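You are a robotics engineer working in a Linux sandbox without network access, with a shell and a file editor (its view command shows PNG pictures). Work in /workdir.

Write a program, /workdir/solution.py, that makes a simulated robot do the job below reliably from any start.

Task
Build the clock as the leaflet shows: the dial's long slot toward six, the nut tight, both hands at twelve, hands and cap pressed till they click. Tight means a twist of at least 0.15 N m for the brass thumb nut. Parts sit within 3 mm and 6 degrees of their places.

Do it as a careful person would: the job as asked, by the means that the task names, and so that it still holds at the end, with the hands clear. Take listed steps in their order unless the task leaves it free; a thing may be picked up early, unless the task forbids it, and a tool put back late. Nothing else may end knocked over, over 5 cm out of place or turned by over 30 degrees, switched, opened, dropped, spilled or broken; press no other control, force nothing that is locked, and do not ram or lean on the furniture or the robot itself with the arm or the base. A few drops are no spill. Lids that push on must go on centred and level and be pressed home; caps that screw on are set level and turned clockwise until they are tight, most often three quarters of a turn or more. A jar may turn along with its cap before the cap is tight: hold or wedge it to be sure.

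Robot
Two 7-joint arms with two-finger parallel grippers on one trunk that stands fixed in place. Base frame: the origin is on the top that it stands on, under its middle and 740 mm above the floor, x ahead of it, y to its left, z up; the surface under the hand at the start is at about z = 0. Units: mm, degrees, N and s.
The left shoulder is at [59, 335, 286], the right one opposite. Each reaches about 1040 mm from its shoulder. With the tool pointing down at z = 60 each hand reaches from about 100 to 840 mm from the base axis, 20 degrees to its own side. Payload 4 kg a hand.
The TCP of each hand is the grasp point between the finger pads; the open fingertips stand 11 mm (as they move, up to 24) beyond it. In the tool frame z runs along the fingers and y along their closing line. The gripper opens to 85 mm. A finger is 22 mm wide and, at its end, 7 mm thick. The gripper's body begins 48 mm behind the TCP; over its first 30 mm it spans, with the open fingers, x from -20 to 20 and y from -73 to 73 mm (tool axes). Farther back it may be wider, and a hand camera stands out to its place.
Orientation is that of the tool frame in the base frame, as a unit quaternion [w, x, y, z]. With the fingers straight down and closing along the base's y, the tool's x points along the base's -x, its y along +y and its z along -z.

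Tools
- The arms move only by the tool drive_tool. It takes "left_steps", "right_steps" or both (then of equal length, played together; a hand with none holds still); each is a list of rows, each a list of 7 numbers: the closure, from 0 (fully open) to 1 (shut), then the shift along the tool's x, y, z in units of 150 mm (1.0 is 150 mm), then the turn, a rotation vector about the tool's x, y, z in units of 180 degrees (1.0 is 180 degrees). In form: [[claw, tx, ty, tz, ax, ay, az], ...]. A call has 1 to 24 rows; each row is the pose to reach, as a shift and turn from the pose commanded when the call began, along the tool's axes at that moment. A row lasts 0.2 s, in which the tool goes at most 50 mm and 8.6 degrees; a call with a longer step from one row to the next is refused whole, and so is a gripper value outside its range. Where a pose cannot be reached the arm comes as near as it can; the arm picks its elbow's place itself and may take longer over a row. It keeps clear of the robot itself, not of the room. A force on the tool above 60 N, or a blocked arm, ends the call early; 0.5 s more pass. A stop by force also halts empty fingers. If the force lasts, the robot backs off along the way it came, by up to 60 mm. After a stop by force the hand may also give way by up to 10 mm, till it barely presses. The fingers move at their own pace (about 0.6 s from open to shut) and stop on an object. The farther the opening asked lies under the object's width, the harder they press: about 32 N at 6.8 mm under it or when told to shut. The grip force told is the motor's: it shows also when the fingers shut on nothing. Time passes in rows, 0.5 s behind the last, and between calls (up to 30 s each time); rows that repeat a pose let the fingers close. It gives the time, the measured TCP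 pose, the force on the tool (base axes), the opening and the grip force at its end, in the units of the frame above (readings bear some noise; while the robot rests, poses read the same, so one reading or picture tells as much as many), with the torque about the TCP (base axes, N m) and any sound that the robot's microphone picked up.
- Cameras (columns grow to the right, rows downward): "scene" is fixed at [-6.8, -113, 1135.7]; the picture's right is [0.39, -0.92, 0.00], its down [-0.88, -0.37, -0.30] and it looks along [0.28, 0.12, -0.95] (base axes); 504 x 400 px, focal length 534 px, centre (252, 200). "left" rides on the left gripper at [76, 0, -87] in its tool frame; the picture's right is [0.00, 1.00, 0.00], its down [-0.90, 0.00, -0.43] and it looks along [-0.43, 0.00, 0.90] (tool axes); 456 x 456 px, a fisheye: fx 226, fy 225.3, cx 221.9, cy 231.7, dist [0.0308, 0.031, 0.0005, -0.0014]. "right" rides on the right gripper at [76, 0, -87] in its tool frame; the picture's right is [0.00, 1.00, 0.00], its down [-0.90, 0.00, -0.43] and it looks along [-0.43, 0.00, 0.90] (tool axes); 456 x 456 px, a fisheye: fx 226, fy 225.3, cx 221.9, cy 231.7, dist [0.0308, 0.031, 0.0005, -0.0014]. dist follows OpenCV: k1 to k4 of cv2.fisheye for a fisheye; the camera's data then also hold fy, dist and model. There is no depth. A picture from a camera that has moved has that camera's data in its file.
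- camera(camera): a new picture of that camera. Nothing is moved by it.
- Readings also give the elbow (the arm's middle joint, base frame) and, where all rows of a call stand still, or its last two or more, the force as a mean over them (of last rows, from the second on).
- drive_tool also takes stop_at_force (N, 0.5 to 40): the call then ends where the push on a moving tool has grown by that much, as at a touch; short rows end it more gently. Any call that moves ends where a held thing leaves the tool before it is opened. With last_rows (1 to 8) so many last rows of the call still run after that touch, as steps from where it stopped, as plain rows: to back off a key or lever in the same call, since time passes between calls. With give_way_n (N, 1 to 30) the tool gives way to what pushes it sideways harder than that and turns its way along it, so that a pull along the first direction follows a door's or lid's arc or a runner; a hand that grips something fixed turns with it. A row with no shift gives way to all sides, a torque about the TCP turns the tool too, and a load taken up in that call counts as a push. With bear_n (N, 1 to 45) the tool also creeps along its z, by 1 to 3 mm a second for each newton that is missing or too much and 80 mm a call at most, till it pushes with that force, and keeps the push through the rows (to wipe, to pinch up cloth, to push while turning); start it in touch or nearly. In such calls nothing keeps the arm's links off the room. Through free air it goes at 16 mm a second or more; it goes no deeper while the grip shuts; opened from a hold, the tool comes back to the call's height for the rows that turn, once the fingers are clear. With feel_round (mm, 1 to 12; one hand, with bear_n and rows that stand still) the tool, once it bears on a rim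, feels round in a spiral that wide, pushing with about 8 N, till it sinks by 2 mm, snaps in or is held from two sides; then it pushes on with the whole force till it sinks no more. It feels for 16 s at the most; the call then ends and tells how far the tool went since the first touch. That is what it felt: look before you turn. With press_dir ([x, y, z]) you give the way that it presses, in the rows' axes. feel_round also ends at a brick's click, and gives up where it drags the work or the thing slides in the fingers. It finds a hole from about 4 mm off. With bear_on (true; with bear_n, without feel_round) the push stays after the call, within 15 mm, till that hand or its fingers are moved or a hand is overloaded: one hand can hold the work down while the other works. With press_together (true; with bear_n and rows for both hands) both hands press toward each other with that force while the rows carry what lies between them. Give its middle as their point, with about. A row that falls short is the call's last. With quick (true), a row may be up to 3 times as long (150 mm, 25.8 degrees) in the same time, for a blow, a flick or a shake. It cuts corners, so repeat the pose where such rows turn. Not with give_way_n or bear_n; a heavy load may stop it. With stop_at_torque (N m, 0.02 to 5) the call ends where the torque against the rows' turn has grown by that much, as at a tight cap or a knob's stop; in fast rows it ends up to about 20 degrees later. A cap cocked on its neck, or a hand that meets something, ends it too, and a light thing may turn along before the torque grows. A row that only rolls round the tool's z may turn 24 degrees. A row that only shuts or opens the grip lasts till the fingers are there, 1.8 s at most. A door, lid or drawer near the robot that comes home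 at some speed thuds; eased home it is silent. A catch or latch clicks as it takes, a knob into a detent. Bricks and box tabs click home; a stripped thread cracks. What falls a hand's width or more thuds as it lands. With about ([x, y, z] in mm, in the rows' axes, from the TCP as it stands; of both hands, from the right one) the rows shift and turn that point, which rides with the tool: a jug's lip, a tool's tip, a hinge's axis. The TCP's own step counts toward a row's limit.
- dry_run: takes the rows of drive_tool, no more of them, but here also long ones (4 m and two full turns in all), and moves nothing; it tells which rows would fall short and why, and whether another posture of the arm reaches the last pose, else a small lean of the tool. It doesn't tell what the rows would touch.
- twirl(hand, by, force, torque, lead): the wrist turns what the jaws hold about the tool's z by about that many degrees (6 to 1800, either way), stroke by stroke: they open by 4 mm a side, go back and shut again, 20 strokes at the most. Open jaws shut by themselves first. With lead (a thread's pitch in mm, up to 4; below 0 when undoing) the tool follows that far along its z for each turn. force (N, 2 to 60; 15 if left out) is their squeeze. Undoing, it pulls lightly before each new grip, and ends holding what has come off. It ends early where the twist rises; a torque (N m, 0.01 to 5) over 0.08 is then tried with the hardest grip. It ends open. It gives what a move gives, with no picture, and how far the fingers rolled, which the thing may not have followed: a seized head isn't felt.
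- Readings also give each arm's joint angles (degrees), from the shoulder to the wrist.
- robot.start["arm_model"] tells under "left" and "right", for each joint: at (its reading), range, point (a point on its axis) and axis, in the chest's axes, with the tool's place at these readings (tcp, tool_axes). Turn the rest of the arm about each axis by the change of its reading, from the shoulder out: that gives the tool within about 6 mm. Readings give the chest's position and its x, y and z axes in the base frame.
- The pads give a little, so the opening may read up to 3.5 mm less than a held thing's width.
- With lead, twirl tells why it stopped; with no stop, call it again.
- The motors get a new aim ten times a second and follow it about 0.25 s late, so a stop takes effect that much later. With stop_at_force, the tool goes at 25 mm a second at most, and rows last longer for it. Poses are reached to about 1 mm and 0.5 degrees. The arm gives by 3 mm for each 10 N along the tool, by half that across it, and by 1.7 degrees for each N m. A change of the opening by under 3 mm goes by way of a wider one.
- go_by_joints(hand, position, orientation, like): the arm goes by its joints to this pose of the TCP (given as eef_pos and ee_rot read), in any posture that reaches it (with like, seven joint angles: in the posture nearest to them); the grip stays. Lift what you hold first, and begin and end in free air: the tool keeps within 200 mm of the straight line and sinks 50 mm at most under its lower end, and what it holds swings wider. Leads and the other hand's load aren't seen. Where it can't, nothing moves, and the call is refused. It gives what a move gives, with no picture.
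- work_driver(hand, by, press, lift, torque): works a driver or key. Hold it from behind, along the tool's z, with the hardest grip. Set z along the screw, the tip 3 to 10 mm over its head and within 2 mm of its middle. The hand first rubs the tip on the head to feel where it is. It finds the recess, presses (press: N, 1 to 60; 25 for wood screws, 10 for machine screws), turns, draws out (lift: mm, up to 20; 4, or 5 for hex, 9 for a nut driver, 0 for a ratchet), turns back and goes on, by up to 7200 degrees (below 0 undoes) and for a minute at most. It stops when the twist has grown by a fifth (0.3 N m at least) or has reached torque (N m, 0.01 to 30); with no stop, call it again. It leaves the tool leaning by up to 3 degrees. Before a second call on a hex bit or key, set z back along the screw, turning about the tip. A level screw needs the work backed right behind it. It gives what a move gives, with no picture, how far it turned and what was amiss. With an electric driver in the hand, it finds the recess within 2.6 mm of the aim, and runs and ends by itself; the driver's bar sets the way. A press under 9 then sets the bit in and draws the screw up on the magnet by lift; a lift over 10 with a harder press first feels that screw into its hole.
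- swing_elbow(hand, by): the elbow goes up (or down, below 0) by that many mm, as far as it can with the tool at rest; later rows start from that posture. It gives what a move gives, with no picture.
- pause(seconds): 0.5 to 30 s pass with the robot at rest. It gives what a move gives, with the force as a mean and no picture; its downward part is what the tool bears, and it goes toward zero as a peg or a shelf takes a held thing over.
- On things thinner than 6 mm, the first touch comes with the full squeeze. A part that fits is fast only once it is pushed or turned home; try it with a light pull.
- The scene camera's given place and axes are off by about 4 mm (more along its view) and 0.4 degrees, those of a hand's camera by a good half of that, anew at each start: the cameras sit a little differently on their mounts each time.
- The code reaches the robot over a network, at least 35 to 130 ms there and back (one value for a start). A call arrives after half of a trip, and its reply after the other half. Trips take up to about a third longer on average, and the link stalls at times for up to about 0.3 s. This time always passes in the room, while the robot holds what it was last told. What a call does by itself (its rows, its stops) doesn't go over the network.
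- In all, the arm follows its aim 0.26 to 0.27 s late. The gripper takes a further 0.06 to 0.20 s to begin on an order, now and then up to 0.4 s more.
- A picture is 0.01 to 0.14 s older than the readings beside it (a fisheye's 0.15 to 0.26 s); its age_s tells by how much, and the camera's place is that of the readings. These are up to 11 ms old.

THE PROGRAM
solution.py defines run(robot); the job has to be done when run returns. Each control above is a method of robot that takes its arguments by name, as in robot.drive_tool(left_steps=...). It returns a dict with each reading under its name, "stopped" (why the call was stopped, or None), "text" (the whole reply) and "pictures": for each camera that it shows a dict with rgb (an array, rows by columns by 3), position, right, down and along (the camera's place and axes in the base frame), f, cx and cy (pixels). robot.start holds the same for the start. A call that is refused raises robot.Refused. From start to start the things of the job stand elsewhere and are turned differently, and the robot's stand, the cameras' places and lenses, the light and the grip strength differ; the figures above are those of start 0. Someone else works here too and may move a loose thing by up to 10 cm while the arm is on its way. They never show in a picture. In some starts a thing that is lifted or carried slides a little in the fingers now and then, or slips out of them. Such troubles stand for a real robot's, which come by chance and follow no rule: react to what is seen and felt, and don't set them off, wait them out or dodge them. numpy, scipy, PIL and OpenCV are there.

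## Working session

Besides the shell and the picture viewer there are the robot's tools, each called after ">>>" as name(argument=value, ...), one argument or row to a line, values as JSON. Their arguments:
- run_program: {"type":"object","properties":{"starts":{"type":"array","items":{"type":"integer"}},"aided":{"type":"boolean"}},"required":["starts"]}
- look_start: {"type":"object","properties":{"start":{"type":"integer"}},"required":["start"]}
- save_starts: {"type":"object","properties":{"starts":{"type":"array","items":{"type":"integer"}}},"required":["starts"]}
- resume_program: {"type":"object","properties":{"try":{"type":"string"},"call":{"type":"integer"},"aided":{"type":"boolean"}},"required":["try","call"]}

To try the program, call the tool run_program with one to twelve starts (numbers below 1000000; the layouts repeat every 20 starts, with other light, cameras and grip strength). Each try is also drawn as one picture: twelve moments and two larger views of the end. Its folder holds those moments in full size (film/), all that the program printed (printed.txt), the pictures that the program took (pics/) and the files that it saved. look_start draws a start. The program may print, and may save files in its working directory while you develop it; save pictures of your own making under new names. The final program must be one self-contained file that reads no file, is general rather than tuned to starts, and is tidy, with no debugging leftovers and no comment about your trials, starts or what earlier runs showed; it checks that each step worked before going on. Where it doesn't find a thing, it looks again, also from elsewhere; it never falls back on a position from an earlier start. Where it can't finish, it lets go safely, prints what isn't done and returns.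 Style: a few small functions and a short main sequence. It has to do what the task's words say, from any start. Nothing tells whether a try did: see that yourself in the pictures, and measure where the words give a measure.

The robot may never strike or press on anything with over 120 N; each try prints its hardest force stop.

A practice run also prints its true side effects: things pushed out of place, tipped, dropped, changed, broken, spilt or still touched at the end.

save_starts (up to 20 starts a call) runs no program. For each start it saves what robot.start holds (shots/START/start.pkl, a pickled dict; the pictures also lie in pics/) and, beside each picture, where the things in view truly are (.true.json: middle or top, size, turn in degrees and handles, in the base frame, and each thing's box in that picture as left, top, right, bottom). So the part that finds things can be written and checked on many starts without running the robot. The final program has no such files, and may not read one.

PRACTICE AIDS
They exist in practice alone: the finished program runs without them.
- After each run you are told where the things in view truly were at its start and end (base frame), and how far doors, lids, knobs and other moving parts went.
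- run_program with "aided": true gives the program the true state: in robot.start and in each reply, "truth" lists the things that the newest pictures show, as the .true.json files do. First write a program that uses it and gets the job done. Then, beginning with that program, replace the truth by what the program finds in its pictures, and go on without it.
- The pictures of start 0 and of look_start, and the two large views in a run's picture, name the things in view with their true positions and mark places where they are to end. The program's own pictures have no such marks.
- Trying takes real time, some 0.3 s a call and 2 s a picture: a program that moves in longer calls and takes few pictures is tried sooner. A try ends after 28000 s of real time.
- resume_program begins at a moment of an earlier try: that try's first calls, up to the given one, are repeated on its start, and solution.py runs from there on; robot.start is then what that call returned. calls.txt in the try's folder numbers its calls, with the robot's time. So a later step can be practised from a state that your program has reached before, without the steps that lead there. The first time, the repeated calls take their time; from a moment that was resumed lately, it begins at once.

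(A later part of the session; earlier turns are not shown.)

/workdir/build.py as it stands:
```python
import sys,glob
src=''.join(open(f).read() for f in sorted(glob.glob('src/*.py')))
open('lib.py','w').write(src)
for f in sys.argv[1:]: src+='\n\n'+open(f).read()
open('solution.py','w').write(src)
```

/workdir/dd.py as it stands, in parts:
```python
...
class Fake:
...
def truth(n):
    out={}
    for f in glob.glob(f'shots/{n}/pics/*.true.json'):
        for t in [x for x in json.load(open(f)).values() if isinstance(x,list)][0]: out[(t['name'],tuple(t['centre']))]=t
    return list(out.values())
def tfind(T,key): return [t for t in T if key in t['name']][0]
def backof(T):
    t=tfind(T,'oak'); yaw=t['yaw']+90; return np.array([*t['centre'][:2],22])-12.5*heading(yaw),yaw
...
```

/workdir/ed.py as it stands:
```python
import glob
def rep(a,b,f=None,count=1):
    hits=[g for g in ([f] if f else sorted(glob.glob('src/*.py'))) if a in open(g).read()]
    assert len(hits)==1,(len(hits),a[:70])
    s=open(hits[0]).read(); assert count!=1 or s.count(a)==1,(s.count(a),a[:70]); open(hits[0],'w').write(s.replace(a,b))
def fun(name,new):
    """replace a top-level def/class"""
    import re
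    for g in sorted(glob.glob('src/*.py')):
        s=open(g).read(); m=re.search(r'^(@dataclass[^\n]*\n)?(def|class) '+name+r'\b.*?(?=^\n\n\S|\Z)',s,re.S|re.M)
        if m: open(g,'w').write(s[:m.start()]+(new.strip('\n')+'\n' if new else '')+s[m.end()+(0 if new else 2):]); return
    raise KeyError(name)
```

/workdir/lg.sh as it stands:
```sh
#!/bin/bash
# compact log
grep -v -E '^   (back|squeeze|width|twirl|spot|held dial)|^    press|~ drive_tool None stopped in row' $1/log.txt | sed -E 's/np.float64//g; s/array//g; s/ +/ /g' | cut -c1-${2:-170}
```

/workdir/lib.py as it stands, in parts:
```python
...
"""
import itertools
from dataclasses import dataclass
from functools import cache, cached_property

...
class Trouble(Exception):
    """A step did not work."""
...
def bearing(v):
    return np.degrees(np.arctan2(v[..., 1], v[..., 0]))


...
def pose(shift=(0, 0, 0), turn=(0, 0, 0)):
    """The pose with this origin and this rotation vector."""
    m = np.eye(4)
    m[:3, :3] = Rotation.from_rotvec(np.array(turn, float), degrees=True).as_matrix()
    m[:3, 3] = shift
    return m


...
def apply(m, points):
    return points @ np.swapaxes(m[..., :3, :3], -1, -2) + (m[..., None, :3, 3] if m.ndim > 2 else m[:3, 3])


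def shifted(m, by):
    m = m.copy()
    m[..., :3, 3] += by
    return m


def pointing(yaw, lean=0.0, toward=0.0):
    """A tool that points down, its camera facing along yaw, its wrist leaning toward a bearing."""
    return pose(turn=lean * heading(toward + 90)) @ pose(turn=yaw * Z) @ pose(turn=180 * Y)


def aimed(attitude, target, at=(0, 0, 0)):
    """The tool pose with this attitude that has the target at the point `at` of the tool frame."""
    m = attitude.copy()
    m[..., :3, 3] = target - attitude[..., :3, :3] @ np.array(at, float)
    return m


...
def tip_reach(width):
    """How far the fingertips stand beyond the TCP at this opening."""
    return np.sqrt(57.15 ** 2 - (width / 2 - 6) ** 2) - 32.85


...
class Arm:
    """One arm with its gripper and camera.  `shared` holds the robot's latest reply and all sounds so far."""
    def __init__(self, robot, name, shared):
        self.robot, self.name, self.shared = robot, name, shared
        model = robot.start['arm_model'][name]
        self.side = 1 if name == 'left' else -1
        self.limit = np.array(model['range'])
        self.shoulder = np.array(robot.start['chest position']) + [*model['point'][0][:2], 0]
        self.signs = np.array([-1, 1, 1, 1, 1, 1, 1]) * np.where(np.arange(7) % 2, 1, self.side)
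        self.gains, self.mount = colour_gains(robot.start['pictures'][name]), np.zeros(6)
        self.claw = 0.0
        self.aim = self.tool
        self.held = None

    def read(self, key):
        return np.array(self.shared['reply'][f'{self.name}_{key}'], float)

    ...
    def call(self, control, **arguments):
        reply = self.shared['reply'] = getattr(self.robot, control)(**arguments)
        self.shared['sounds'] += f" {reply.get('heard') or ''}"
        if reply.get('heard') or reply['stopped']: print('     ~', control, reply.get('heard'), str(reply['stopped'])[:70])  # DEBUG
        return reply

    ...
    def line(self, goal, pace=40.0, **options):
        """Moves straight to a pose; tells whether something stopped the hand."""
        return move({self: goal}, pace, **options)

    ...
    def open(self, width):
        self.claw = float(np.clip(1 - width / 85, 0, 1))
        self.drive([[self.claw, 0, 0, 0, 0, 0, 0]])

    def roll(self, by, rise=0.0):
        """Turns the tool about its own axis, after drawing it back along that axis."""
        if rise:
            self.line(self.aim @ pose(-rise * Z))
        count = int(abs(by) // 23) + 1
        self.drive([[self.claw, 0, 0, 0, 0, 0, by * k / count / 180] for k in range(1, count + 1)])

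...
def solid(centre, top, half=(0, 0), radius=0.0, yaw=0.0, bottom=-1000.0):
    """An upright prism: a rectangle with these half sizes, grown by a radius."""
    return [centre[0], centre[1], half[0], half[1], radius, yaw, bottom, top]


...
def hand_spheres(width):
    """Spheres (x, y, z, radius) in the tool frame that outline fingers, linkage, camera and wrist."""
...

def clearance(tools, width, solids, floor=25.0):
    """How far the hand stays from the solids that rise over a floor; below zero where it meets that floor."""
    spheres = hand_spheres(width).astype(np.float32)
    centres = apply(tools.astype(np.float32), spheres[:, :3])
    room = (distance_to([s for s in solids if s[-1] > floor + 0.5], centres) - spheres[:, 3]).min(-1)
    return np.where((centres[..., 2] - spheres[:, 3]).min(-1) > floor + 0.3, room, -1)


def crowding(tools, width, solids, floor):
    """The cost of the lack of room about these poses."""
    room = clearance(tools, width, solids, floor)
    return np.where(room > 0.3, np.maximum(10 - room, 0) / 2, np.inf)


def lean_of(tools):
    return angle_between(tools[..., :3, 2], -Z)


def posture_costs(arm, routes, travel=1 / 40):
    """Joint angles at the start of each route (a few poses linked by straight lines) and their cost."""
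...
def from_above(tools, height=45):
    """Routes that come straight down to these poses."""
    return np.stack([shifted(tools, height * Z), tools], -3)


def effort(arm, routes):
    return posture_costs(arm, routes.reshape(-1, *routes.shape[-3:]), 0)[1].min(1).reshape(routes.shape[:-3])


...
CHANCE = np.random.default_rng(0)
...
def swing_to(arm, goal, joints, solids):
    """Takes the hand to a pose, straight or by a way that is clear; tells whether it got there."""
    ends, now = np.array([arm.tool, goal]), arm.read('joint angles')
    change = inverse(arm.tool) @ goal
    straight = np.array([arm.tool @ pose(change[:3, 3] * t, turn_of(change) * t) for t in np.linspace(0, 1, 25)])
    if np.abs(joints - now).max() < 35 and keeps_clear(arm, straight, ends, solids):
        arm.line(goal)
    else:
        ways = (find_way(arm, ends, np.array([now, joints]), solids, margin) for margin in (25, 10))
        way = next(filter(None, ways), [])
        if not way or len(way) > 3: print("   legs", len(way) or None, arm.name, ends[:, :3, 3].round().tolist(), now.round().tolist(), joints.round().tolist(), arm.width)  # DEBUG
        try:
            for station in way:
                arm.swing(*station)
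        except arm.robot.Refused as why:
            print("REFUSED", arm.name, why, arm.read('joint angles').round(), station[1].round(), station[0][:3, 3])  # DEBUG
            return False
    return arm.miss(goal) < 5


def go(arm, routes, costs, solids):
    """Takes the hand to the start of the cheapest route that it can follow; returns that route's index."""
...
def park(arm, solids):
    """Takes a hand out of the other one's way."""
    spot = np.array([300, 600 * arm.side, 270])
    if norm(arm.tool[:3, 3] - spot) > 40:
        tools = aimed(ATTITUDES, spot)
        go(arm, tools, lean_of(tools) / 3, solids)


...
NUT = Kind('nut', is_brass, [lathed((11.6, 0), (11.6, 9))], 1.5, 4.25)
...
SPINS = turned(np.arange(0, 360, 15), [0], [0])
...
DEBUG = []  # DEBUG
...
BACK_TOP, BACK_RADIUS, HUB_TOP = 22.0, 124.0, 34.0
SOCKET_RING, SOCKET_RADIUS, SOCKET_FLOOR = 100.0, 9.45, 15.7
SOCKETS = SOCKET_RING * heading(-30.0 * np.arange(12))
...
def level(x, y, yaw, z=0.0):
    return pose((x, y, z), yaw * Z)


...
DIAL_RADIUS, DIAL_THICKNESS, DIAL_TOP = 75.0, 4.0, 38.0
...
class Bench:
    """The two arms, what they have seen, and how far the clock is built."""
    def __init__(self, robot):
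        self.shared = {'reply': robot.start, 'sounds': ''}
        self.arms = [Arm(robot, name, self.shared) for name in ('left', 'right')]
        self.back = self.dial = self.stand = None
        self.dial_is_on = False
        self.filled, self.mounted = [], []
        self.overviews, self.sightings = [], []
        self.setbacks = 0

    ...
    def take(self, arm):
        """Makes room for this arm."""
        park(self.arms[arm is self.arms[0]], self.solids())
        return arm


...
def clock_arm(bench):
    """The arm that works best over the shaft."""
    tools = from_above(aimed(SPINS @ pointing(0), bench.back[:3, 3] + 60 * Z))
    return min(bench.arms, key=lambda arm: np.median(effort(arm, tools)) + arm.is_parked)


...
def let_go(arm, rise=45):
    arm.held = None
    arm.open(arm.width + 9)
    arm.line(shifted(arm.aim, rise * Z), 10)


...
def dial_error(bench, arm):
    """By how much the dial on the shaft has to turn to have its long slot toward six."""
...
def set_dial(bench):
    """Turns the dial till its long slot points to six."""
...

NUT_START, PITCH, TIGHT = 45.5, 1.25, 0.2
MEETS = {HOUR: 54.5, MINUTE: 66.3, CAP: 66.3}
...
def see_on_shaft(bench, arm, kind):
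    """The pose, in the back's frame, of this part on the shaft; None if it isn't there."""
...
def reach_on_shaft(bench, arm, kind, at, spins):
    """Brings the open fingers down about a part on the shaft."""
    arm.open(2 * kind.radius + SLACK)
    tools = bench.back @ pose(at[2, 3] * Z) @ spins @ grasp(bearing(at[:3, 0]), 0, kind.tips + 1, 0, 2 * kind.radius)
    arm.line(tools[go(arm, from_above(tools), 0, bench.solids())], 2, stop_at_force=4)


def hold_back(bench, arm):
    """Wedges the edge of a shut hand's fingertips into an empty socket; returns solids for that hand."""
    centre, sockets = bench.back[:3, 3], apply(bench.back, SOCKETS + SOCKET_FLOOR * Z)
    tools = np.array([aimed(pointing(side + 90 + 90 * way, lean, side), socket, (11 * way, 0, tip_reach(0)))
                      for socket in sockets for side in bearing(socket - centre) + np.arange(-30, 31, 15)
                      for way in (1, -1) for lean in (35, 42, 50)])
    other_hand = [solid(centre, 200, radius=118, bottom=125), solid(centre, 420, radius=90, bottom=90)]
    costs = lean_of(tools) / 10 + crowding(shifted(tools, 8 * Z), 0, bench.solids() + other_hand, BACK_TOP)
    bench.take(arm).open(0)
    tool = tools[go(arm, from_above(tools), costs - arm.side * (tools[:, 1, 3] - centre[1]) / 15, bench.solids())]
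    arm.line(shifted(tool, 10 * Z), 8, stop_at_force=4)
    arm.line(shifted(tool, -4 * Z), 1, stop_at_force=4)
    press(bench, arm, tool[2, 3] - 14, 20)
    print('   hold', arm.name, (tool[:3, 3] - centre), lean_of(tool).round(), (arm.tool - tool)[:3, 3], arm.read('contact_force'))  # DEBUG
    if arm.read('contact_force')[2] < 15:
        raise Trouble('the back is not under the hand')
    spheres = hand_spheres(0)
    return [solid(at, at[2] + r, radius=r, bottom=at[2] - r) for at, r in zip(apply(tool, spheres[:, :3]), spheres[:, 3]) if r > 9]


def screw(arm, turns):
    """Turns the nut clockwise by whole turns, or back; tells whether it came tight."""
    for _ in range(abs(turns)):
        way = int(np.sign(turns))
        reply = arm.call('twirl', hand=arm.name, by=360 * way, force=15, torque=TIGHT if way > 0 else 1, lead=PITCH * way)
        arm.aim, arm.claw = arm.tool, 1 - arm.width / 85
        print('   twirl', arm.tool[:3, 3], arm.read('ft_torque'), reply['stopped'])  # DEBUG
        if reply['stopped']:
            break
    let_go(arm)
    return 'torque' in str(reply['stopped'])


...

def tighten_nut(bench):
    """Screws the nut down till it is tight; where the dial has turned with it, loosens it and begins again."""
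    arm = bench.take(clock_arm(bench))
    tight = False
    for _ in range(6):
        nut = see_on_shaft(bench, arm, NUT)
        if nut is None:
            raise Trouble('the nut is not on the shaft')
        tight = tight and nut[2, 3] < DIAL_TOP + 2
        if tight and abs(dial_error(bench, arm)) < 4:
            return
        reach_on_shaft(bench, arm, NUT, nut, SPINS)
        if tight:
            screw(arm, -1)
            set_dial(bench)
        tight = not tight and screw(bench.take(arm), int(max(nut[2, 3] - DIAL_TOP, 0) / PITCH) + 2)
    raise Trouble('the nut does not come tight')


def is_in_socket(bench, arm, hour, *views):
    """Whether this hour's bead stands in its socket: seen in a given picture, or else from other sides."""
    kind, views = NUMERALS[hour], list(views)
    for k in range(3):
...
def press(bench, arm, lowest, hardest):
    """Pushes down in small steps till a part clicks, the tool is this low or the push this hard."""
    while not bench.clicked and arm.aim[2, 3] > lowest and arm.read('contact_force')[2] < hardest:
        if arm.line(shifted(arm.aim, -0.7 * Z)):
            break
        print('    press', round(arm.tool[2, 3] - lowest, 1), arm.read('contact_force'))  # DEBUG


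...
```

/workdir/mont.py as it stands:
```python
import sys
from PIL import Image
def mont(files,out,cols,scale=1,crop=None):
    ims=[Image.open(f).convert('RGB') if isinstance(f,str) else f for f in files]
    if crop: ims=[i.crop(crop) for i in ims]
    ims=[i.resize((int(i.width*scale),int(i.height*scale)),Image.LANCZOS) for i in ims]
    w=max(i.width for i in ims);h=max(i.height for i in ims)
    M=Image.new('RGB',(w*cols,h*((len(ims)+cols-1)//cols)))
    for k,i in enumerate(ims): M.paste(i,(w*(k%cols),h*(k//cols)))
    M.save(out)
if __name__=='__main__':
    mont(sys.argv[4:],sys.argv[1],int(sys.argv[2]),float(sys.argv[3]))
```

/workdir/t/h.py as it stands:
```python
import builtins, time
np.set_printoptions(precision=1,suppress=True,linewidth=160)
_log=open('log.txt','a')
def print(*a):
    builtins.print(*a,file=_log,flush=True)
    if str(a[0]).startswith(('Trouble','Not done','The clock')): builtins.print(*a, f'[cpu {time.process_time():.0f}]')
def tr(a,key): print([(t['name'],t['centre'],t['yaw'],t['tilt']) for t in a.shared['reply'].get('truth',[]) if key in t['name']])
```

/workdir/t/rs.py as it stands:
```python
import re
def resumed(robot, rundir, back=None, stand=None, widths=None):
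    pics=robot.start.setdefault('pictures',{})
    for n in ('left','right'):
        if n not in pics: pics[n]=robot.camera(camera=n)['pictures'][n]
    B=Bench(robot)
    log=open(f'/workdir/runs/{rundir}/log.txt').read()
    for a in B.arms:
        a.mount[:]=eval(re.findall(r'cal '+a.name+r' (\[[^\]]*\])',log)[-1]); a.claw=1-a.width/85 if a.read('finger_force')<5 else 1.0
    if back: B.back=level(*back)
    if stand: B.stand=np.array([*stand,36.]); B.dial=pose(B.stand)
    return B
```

```bash
cd /workdir && cat > /tmp/e.py <<'EOF'
exec(open('ed.py').read())
rep("import itertools\n","import itertools\nfrom contextlib import contextmanager\n")
rep("        self.held = None\n\n    def read","        self.held = self.other = None\n\n    def read")
rep("""        self.arms = [Arm(robot, name, self.shared) for name in ('left', 'right')]
""","""        self.arms = left, right = [Arm(robot, name, self.shared) for name in ('left', 'right')]
        left.other, right.other = right, left
""")
rep("park(self.arms[arm is self.arms[0]], self.solids())","park(arm.other, self.solids())")
rep('''def clearance(tools''','''def hand_solids(arm):
    """Solids that cover a hand where it is now."""
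    spheres = hand_spheres(arm.width)
    return [solid(at, at[2] + radius, radius=radius, bottom=at[2] - radius)
            for at, radius in zip(apply(arm.tool, spheres[:, :3]), spheres[:, 3]) if radius > 9]


def clearance(tools''')
rep("""    ends, now = np.array([arm.tool, goal]), arm.read('joint angles')
""","""    ends, now = np.array([arm.tool, goal]), arm.read('joint angles')
    solids = solids + hand_solids(arm.other) * (not arm.other.is_parked)
""")
fun('hold_back','''
@contextmanager
def back_held(bench, arm):
    """Keeps the back from turning, with the edge of a shut hand's fingertips wedged into an empty socket."""
    centre, sockets = bench.back[:3, 3], apply(bench.back, SOCKETS + SOCKET_FLOOR * Z)
    tools = np.array([aimed(pointing(side + 90 + 90 * way, lean, side), socket, (11 * way, 0, tip_reach(0)))
                      for socket in sockets for side in bearing(socket - centre) + np.arange(-30, 31, 15)
                      for way in (1, -1) for lean in (35, 42, 50)])
    other_hand = [solid(centre, 200, radius=118, bottom=125), solid(centre, 420, radius=90, bottom=90)]
    costs = lean_of(tools) / 10 + crowding(shifted(tools, 8 * Z), 0, bench.solids() + other_hand, BACK_TOP)
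    costs += CHANCE.random(len(tools)) * 2 * bench.setbacks - arm.side * (tools[:, 1, 3] - centre[1]) / 15
    bench.take(arm).open(0)
    tool = tools[go(arm, from_above(tools), costs, bench.solids())]
    try:
        arm.line(shifted(tool, 10 * Z), 8, stop_at_force=4)
        arm.line(shifted(tool, -4 * Z), 1, stop_at_force=4)
        press(bench, arm, tool[2, 3] - 12, 15)
        print('   hold', arm.name, (tool[:3, 3] - centre), lean_of(tool).round(), (arm.tool - tool)[:3, 3], arm.read('contact_force'))  # DEBUG
        if abs(arm.tool[2, 3] - tool[2, 3]) > 3.5:
            raise Trouble('the fingertips are not in a socket')
        yield
    finally:
        arm.line(shifted(arm.aim, 60 * Z), 8)


def stroke(arm, way):
    """One hard stroke on the nut, clockwise or back; returns the twist with which it resisted."""
    start, twists = arm.aim, []
    arm.open(0)
    while len(twists) < 8 and max(twists, default=0) < 3 * TIGHT:
        arm.roll(6 * way)
        twists.append(way * arm.read('ft_torque')[2])
    print('   stroke', ' '.join(f'{t:.2f}' for t in twists), round(arm.width, 1), arm.other.read('contact_force'))  # DEBUG
    if arm.width < 2 * NUT.radius - 4:
        raise Trouble('the nut is not in the fingers')
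    arm.open(2 * NUT.radius + 8)
    arm.line(start)
    return np.mean(sorted(twists)[-3:])


def wring(bench, arm, way):
    """Turns the seated nut hard while the other hand holds the back; tells whether it resisted as a tight one does."""
    with back_held(bench, arm.other):
        reach_on_shaft(bench, arm, NUT, pose((DIAL_TOP - 0.5) * Z), SPINS)
        arm.roll(-24 * way)
        twists = [stroke(arm, way) for _ in range(4)]
        let_go(arm, 60)
    bench.take(arm)
    return max(twists[1:]) > TIGHT
''')
fun('screw','''
def screw(arm, turns):
    """Runs the nut down by whole turns; tells whether it came to its seat."""
    for _ in range(turns):
        reply = arm.call('twirl', hand=arm.name, by=360, force=15, torque=0.2, lead=PITCH)
        arm.aim, arm.claw = arm.tool, 1 - arm.width / 85
        print('   twirl', arm.tool[:3, 3], arm.read('ft_torque'), reply['stopped'])  # DEBUG
        if reply['stopped']:
            break
    let_go(arm)
    return 'torque' in str(reply['stopped'])
''')
fun('tighten_nut','''
def tighten_nut(bench):
    """Screws the nut down and tightens it; where the dial has turned with it, loosens it and begins again."""
    arm = bench.take(clock_arm(bench))
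    seated = tight = False
    for _ in range(10):
        nut = see_on_shaft(bench, arm, NUT)
        if nut is None:
            raise Trouble('the nut is not on the shaft')
        if not seated or nut[2, 3] > DIAL_TOP + 2:
            reach_on_shaft(bench, arm, NUT, nut, SPINS)
            seated = screw(arm, int(max(nut[2, 3] - DIAL_TOP, 0) / PITCH) + 2)
        elif abs(dial_error(bench, arm)) > 4:
            wring(bench, arm, -1)
            set_dial(bench)
            seated = tight = False
        elif tight:
            return
        else:
            tight = wring(bench, arm, 1)
    raise Trouble('the nut does not come tight')
''')
rep("NUT_START, PITCH, TIGHT = 45.5, 1.25, 0.2","NUT_START, PITCH, TIGHT = 45.5, 1.25, 0.17")
EOF
python3 -c "exec(open('/tmp/e.py').read())" && python3 build.py t/h.py && cat > t/k1.py <<'EOF'
import sys; sys.path.insert(0,'.')
from dd import *
import lib
def setup(n):
    F=Fake(n); B=Bench(F); T=truth(n)
    c,yaw=backof(T); d=tfind(T,'dial')
    B.back=level(*c[:2],yaw); B.dial=level(*d['centre'][:2],d['yaw']+90,36); B.stand=B.dial[:3,3].copy(); B.dial_is_on=True
    return B
class Done(Exception): pass
def fgo(arm,routes,costs,solids):
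    tot=effort(arm,routes)+costs; i=tot.argmin()
    q,c=posture_costs(arm,routes[i:i+1],0); j=c[0].argmin()
    t=routes[i,1]
    print(arm.name,np.isfinite(tot).sum(),round(tot[i],1),(t[:3,3]-B.back[:3,3]).round(),'lean',lean_of(t).round(),'wrist',apply(t,-309*Z).round()); raise Done
lib.go=fgo; Bench.take=lambda s,a:a; Arm.open=lambda *a:None
rng=np.random.default_rng(0)
for n in range(20):
    try: B=setup(n)
    except Exception as e: print(n,'no truth'); continue
    for a in B.arms: 
        if a.name=='left': a.shared['reply']['left_eef_pos']=[300,600,270]
    a=clock_arm(B); print(n,B.back[:2,3].round(),'twist',a.name,end=' ')
    try:
        with back_held(B,a.other): pass
    except Done: pass
EOF
python3 t/k1.py
```

```text
0 [254. -72.] twist right left 20 -1.5 [ 21. 108.  40.] lean 50.0 wrist [420. 222. 238.]
1 [ 352. -130.] twist right left 17 -1.9 [  3. 111.  40.] lean 50.0 wrist [416. 210. 238.]
2 [293. -95.] twist right left 14 -1.7 [ 47. 101.  40.] lean 50.0 wrist [441. 220. 238.]
3 [ 352. -130.] twist right left 18 -1.9 [  3. 111.  40.] lean 50.0 wrist [416. 210. 238.]
4 [302. -80.] twist right left 12 -1.6 [  6. 110.  40.] lean 50.0 wrist [426. 235. 238.]
5 [302. -46.] twist right left 13 -1.6 [  6. 110.  40.] lean 50.0 wrist [426. 269. 238.]
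6 [ 252. -130.] twist left right 25 -1.6 [   6. -110.   40.] lean 50.0 wrist [ 376. -445.  238.]
7 [ 352. -180.] twist left right 36 -2.4 [   0. -111.   40.] lean 50.0 wrist [ 352. -528.  238.]
8 [ 249. -143.] twist left right 24 -1.7 [  -0. -110.   40.] lean 50.0 wrist [ 356. -464.  238.]
9 [ 352. -130.] twist right left 18 -1.9 [  3. 111.  40.] lean 50.0 wrist [416. 210. 238.]
10 [352. -30.] twist right left 17 -1.9 [  3. 111.  40.] lean 50.0 wrist [416. 310. 238.]
11 [352. -80.] twist right left 13 -1.9 [  3. 111.  40.] lean 50.0 wrist [416. 260. 238.]
12 [354. -25.] twist right left 16 -1.9 [  3. 111.  40.] lean 50.0 wrist [419. 315. 238.]
13 [ 352. -130.] twist right left 18 -1.9 [  3. 111.  40.] lean 50.0 wrist [416. 210. 238.]
14 [ 352. -130.] twist right left 18 -1.9 [  3. 111.  40.] lean 50.0 wrist [416. 210. 238.]
15 [ 352. -230.] twist right left 30 -2.4 [  0. 111.  40.] lean 50.0 wrist [352. 118. 238.]
16 [352. -30.] twist right left 16 -1.9 [  3. 111.  40.] lean 50.0 wrist [416. 310. 238.]
17 [ 372. -147.] twist right left 21 -2.4 [  8. 111.  40.] lean 50.0 wrist [397. 200. 238.]
18 [352. -30.] twist right left 16 -1.9 [  3. 111.  40.] lean 50.0 wrist [416. 310. 238.]
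19 [ 352. -130.] twist right left 18 -1.9 [  3. 111.  40.] lean 50.0 wrist [416. 210. 238.]
```

```bash
cd /workdir && cat > t/e44.py <<'EOF'
def run(robot):
    B=resumed(robot,'035_start65',(301.3,-46.5,0.3),(363,-345)); B.dial_is_on=True; B.mounted.append(NUT); a=min(B.arms,key=lambda a:a.tool[2,3])
    def T():
        r=robot.camera(camera='scene'); y={t['name'].split()[-1]:t['yaw'] for t in r['truth'] if t['name'].split()[-1] in('back','nut','dial')}; return y
    a.line(shifted(a.aim,50*Z)); print(T())
    global stroke
    s0=stroke
    def stroke(*x):
        v=s0(*x); print(round(v,2),T()); return v
    print(wring(B,a,1),T(),B.shared['reply']['time'])
    print(wring(B,a,-1),T(),B.shared['reply']['time'])
    tighten_nut(B); print(T(),B.shared['reply']['time'])
    print(a.shared['sounds'].strip())
EOF
python3 build.py t/h.py t/rs.py t/e44.py
```

```text
(no output)
```

>>> resume_program(
  try="035_start65",
  call=150,
  aided=true,
)

```text
start 65: the program ran to its end; ended at 773 s after 257 calls; force stops 0; side effects: none; picture: runs/044_start65/film.png
truly, at the start (base frame, mm): oak clock back middle [314.0, -46.0, 33.0], turned -90.0 degrees; orange glass bead middle [141.0, 257.0, 10.0], turned 162.0 degrees; green glass bead middle [266.0, 383.0, 10.0], turned 86.0 degrees; green glass bead middle [152.0, 307.0, 10.0], turned -87.0 degrees; blue glass bead middle [468.0, 160.0, 9.0], turned -109.0 degrees; green glass bead middle [154.0, 373.0, 10.0], turned -138.0 degrees; green glass bead middle [362.0, 442.0, 10.0], turned 63.0 degrees; blue glass bead middle [417.0, 398.0, 10.0], turned 68.0 degrees; green glass bead middle [369.0, 387.0, 10.0], turned -175.0 degrees; green glass bead middle [141.0, 136.0, 10.0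], turned -57.0 degrees; blue glass bead middle [275.0, 120.0, 10.0], turned 93.0 degrees; green glass bead middle [146.0, 73.0, 10.0], turned -81.0 degrees; green glass bead middle [159.0, 198.0, 10.0], turned -90.0 degrees; sand dollar dial middle [363.0, -345.0, 38.0], turned -90.0 degrees; brass thumb nut middle [292.0, -259.0, 17.0], turned 22.0 degrees; short hour hand middle [250.0, -396.0, 15.0], turned -164.0 degrees
truly, at the end (base frame, mm): oak clock back middle [313.0, -46.0, 33.0], turned -90.0 degrees; orange glass bead middle [141.0, 257.0, 10.0], turned 162.0 degrees; green glass bead middle [266.0, 383.0, 10.0], turned 86.0 degrees; green glass bead middle [152.0, 307.0, 10.0], turned -87.0 degrees; blue glass bead middle [468.0, 160.0, 9.0], turned -109.0 degrees; green glass bead middle [154.0, 373.0, 10.0], turned -138.0 degrees; green glass bead middle [362.0, 442.0, 10.0], turned 63.0 degrees; blue glass bead middle [417.0, 398.0, 10.0], turned 68.0 degrees; green glass bead middle [369.0, 387.0, 10.0], turned -175.0 degrees; green glass bead middle [141.0, 136.0, 10.0], turned -57.0 degrees; blue glass bead middle [275.0, 120.0, 10.0], turned 93.0 degrees; green glass bead middle [146.0, 73.0, 10.0], turned -81.0 degrees; green glass bead middle [159.0, 198.0, 10.0], turned -90.0 degrees; sand dollar dial middle [300.0, -45.0, 36.0], turned -90.0 degrees; brass thumb nut middle [300.0, -46.0, 42.0], turned 46.0 degrees; short hour hand middle [250.0, -396.0, 15.0], turned -164.0 degrees
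```

```bash
cd /workdir && bash lg.sh runs/044_start65 200
```

```text
{'back': -90.0, 'dial': -90.0, 'nut': 55.0}
 hold right [ 6.2 -109.8 39.5] 50.0 [-0.2 0.3 -1.1] [-0.1 -1.7 17.9]
 stroke 0.13 0.05 0.25 0.34 0.30 0.22 0.16 0.04 23.7 [-0.3 -1.1 18.3]
0.3 {'back': -90.0, 'dial': -90.0, 'nut': 47.0}
 stroke 0.25 0.12 0.03 0.26 0.32 0.27 0.12 0.00 23.6 [-0.6 -2.6 18.2]
0.28 {'back': -90.0, 'dial': -90.0, 'nut': 47.0}
 stroke 0.28 0.15 0.06 0.28 0.26 0.27 0.16 0.00 23.7 [ 0.1 -2. 18.1]
0.28 {'back': -90.0, 'dial': -90.0, 'nut': 46.0}
 stroke 0.24 0.17 0.03 0.19 0.28 0.21 0.17 0.11 23.5 [ 0.1 -0.4 17.1]
0.24 {'back': -90.0, 'dial': -90.0, 'nut': 46.0}
True {'back': -90.0, 'dial': -90.0, 'nut': 46.0} 535.3
 hold right [ 6.2 -109.8 39.5] 50.0 [-0. 0.5 -1.1] [-0.4 0. 15.3]
 stroke 0.26 0.19 0.07 0.19 0.35 0.21 0.08 0.07 23.9 [-2.2 -0.7 15.9]
0.27 {'back': -90.0, 'dial': -89.0, 'nut': 65.0}
 stroke -0.00 0.04 0.03 0.03 0.05 0.01 0.04 0.01 24.5 [-0.1 1.3 16.6]
0.04 {'back': -90.0, 'dial': -89.0, 'nut': 113.0}
 stroke -0.01 0.03 -0.00 0.01 0.03 0.03 0.04 0.03 23.3 [-1.8 0.5 15.6]
0.03 {'back': -90.0, 'dial': -89.0, 'nut': 161.0}
 stroke 0.02 -0.01 -0.02 -0.00 0.03 -0.00 0.01 0.01 23.9 [-1.6 0.5 15.4]
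0.02 {'back': -90.0, 'dial': -89.0, 'nut': -151.0}
False {'back': -90.0, 'dial': -89.0, 'nut': -150.0} 621.1
 on shaft nut [-0.2 0. 38. ] 0.0 0.64 0.54
 ~ twirl None the twist at the wrist rose to the torque asked for
 on shaft nut [-0. 0. 37.6] 0.0 0.84 0.53
 dial [300.3 -45.6 33.4] 0.7 0.3 0.93
 hold right [ 6.1 -109.8 39.5] 50.0 [ 0.4 0.4 -1. ] [ 2. -1.5 16. ]
 stroke 0.12 0.13 0.22 0.35 0.27 0.13 0.16 0.06 23.7 [ 1.3 -0.3 16.2]
0.28 {'back': -90.0, 'dial': -90.0, 'nut': 47.0}
 stroke 0.25 0.10 0.04 0.27 0.36 0.25 0.13 0.03 23.5 [ 1.8 -1. 16.3]
0.29 {'back': -90.0, 'dial': -90.0, 'nut': 47.0}
 stroke 0.23 0.13 0.03 0.29 0.29 0.15 0.15 0.06 23.6 [ 2.7 -1.1 16.3]
0.27 {'back': -90.0, 'dial': -90.0, 'nut': 46.0}
 stroke 0.26 0.11 0.07 0.22 0.28 0.18 0.12 0.09 23.7 [ 1.9 -1.6 15.7]
0.25 {'back': -90.0, 'dial': -90.0, 'nut': 46.0}
 on shaft nut [-0.2 -0.1 38.4] -0.0 0.89 0.57
 dial [300.5 -44.1 34.2] -0.1 0.9 0.63
{'back': -90.0, 'dial': -90.0, 'nut': 46.0} 771.1
```

```bash
cd /workdir && python3 build.py t/h.py && cp -r src src_old_2100; free -m; df -h /workdir | tail -1; du -sh runs
```

```text
               total        used        free      shared  buff/cache   available
Mem:            3984         336        3610          13         281        3648
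Swap:              0           0           0
/dev/vda        252G  4.2G   77G   6% /
1.6G	runs
```

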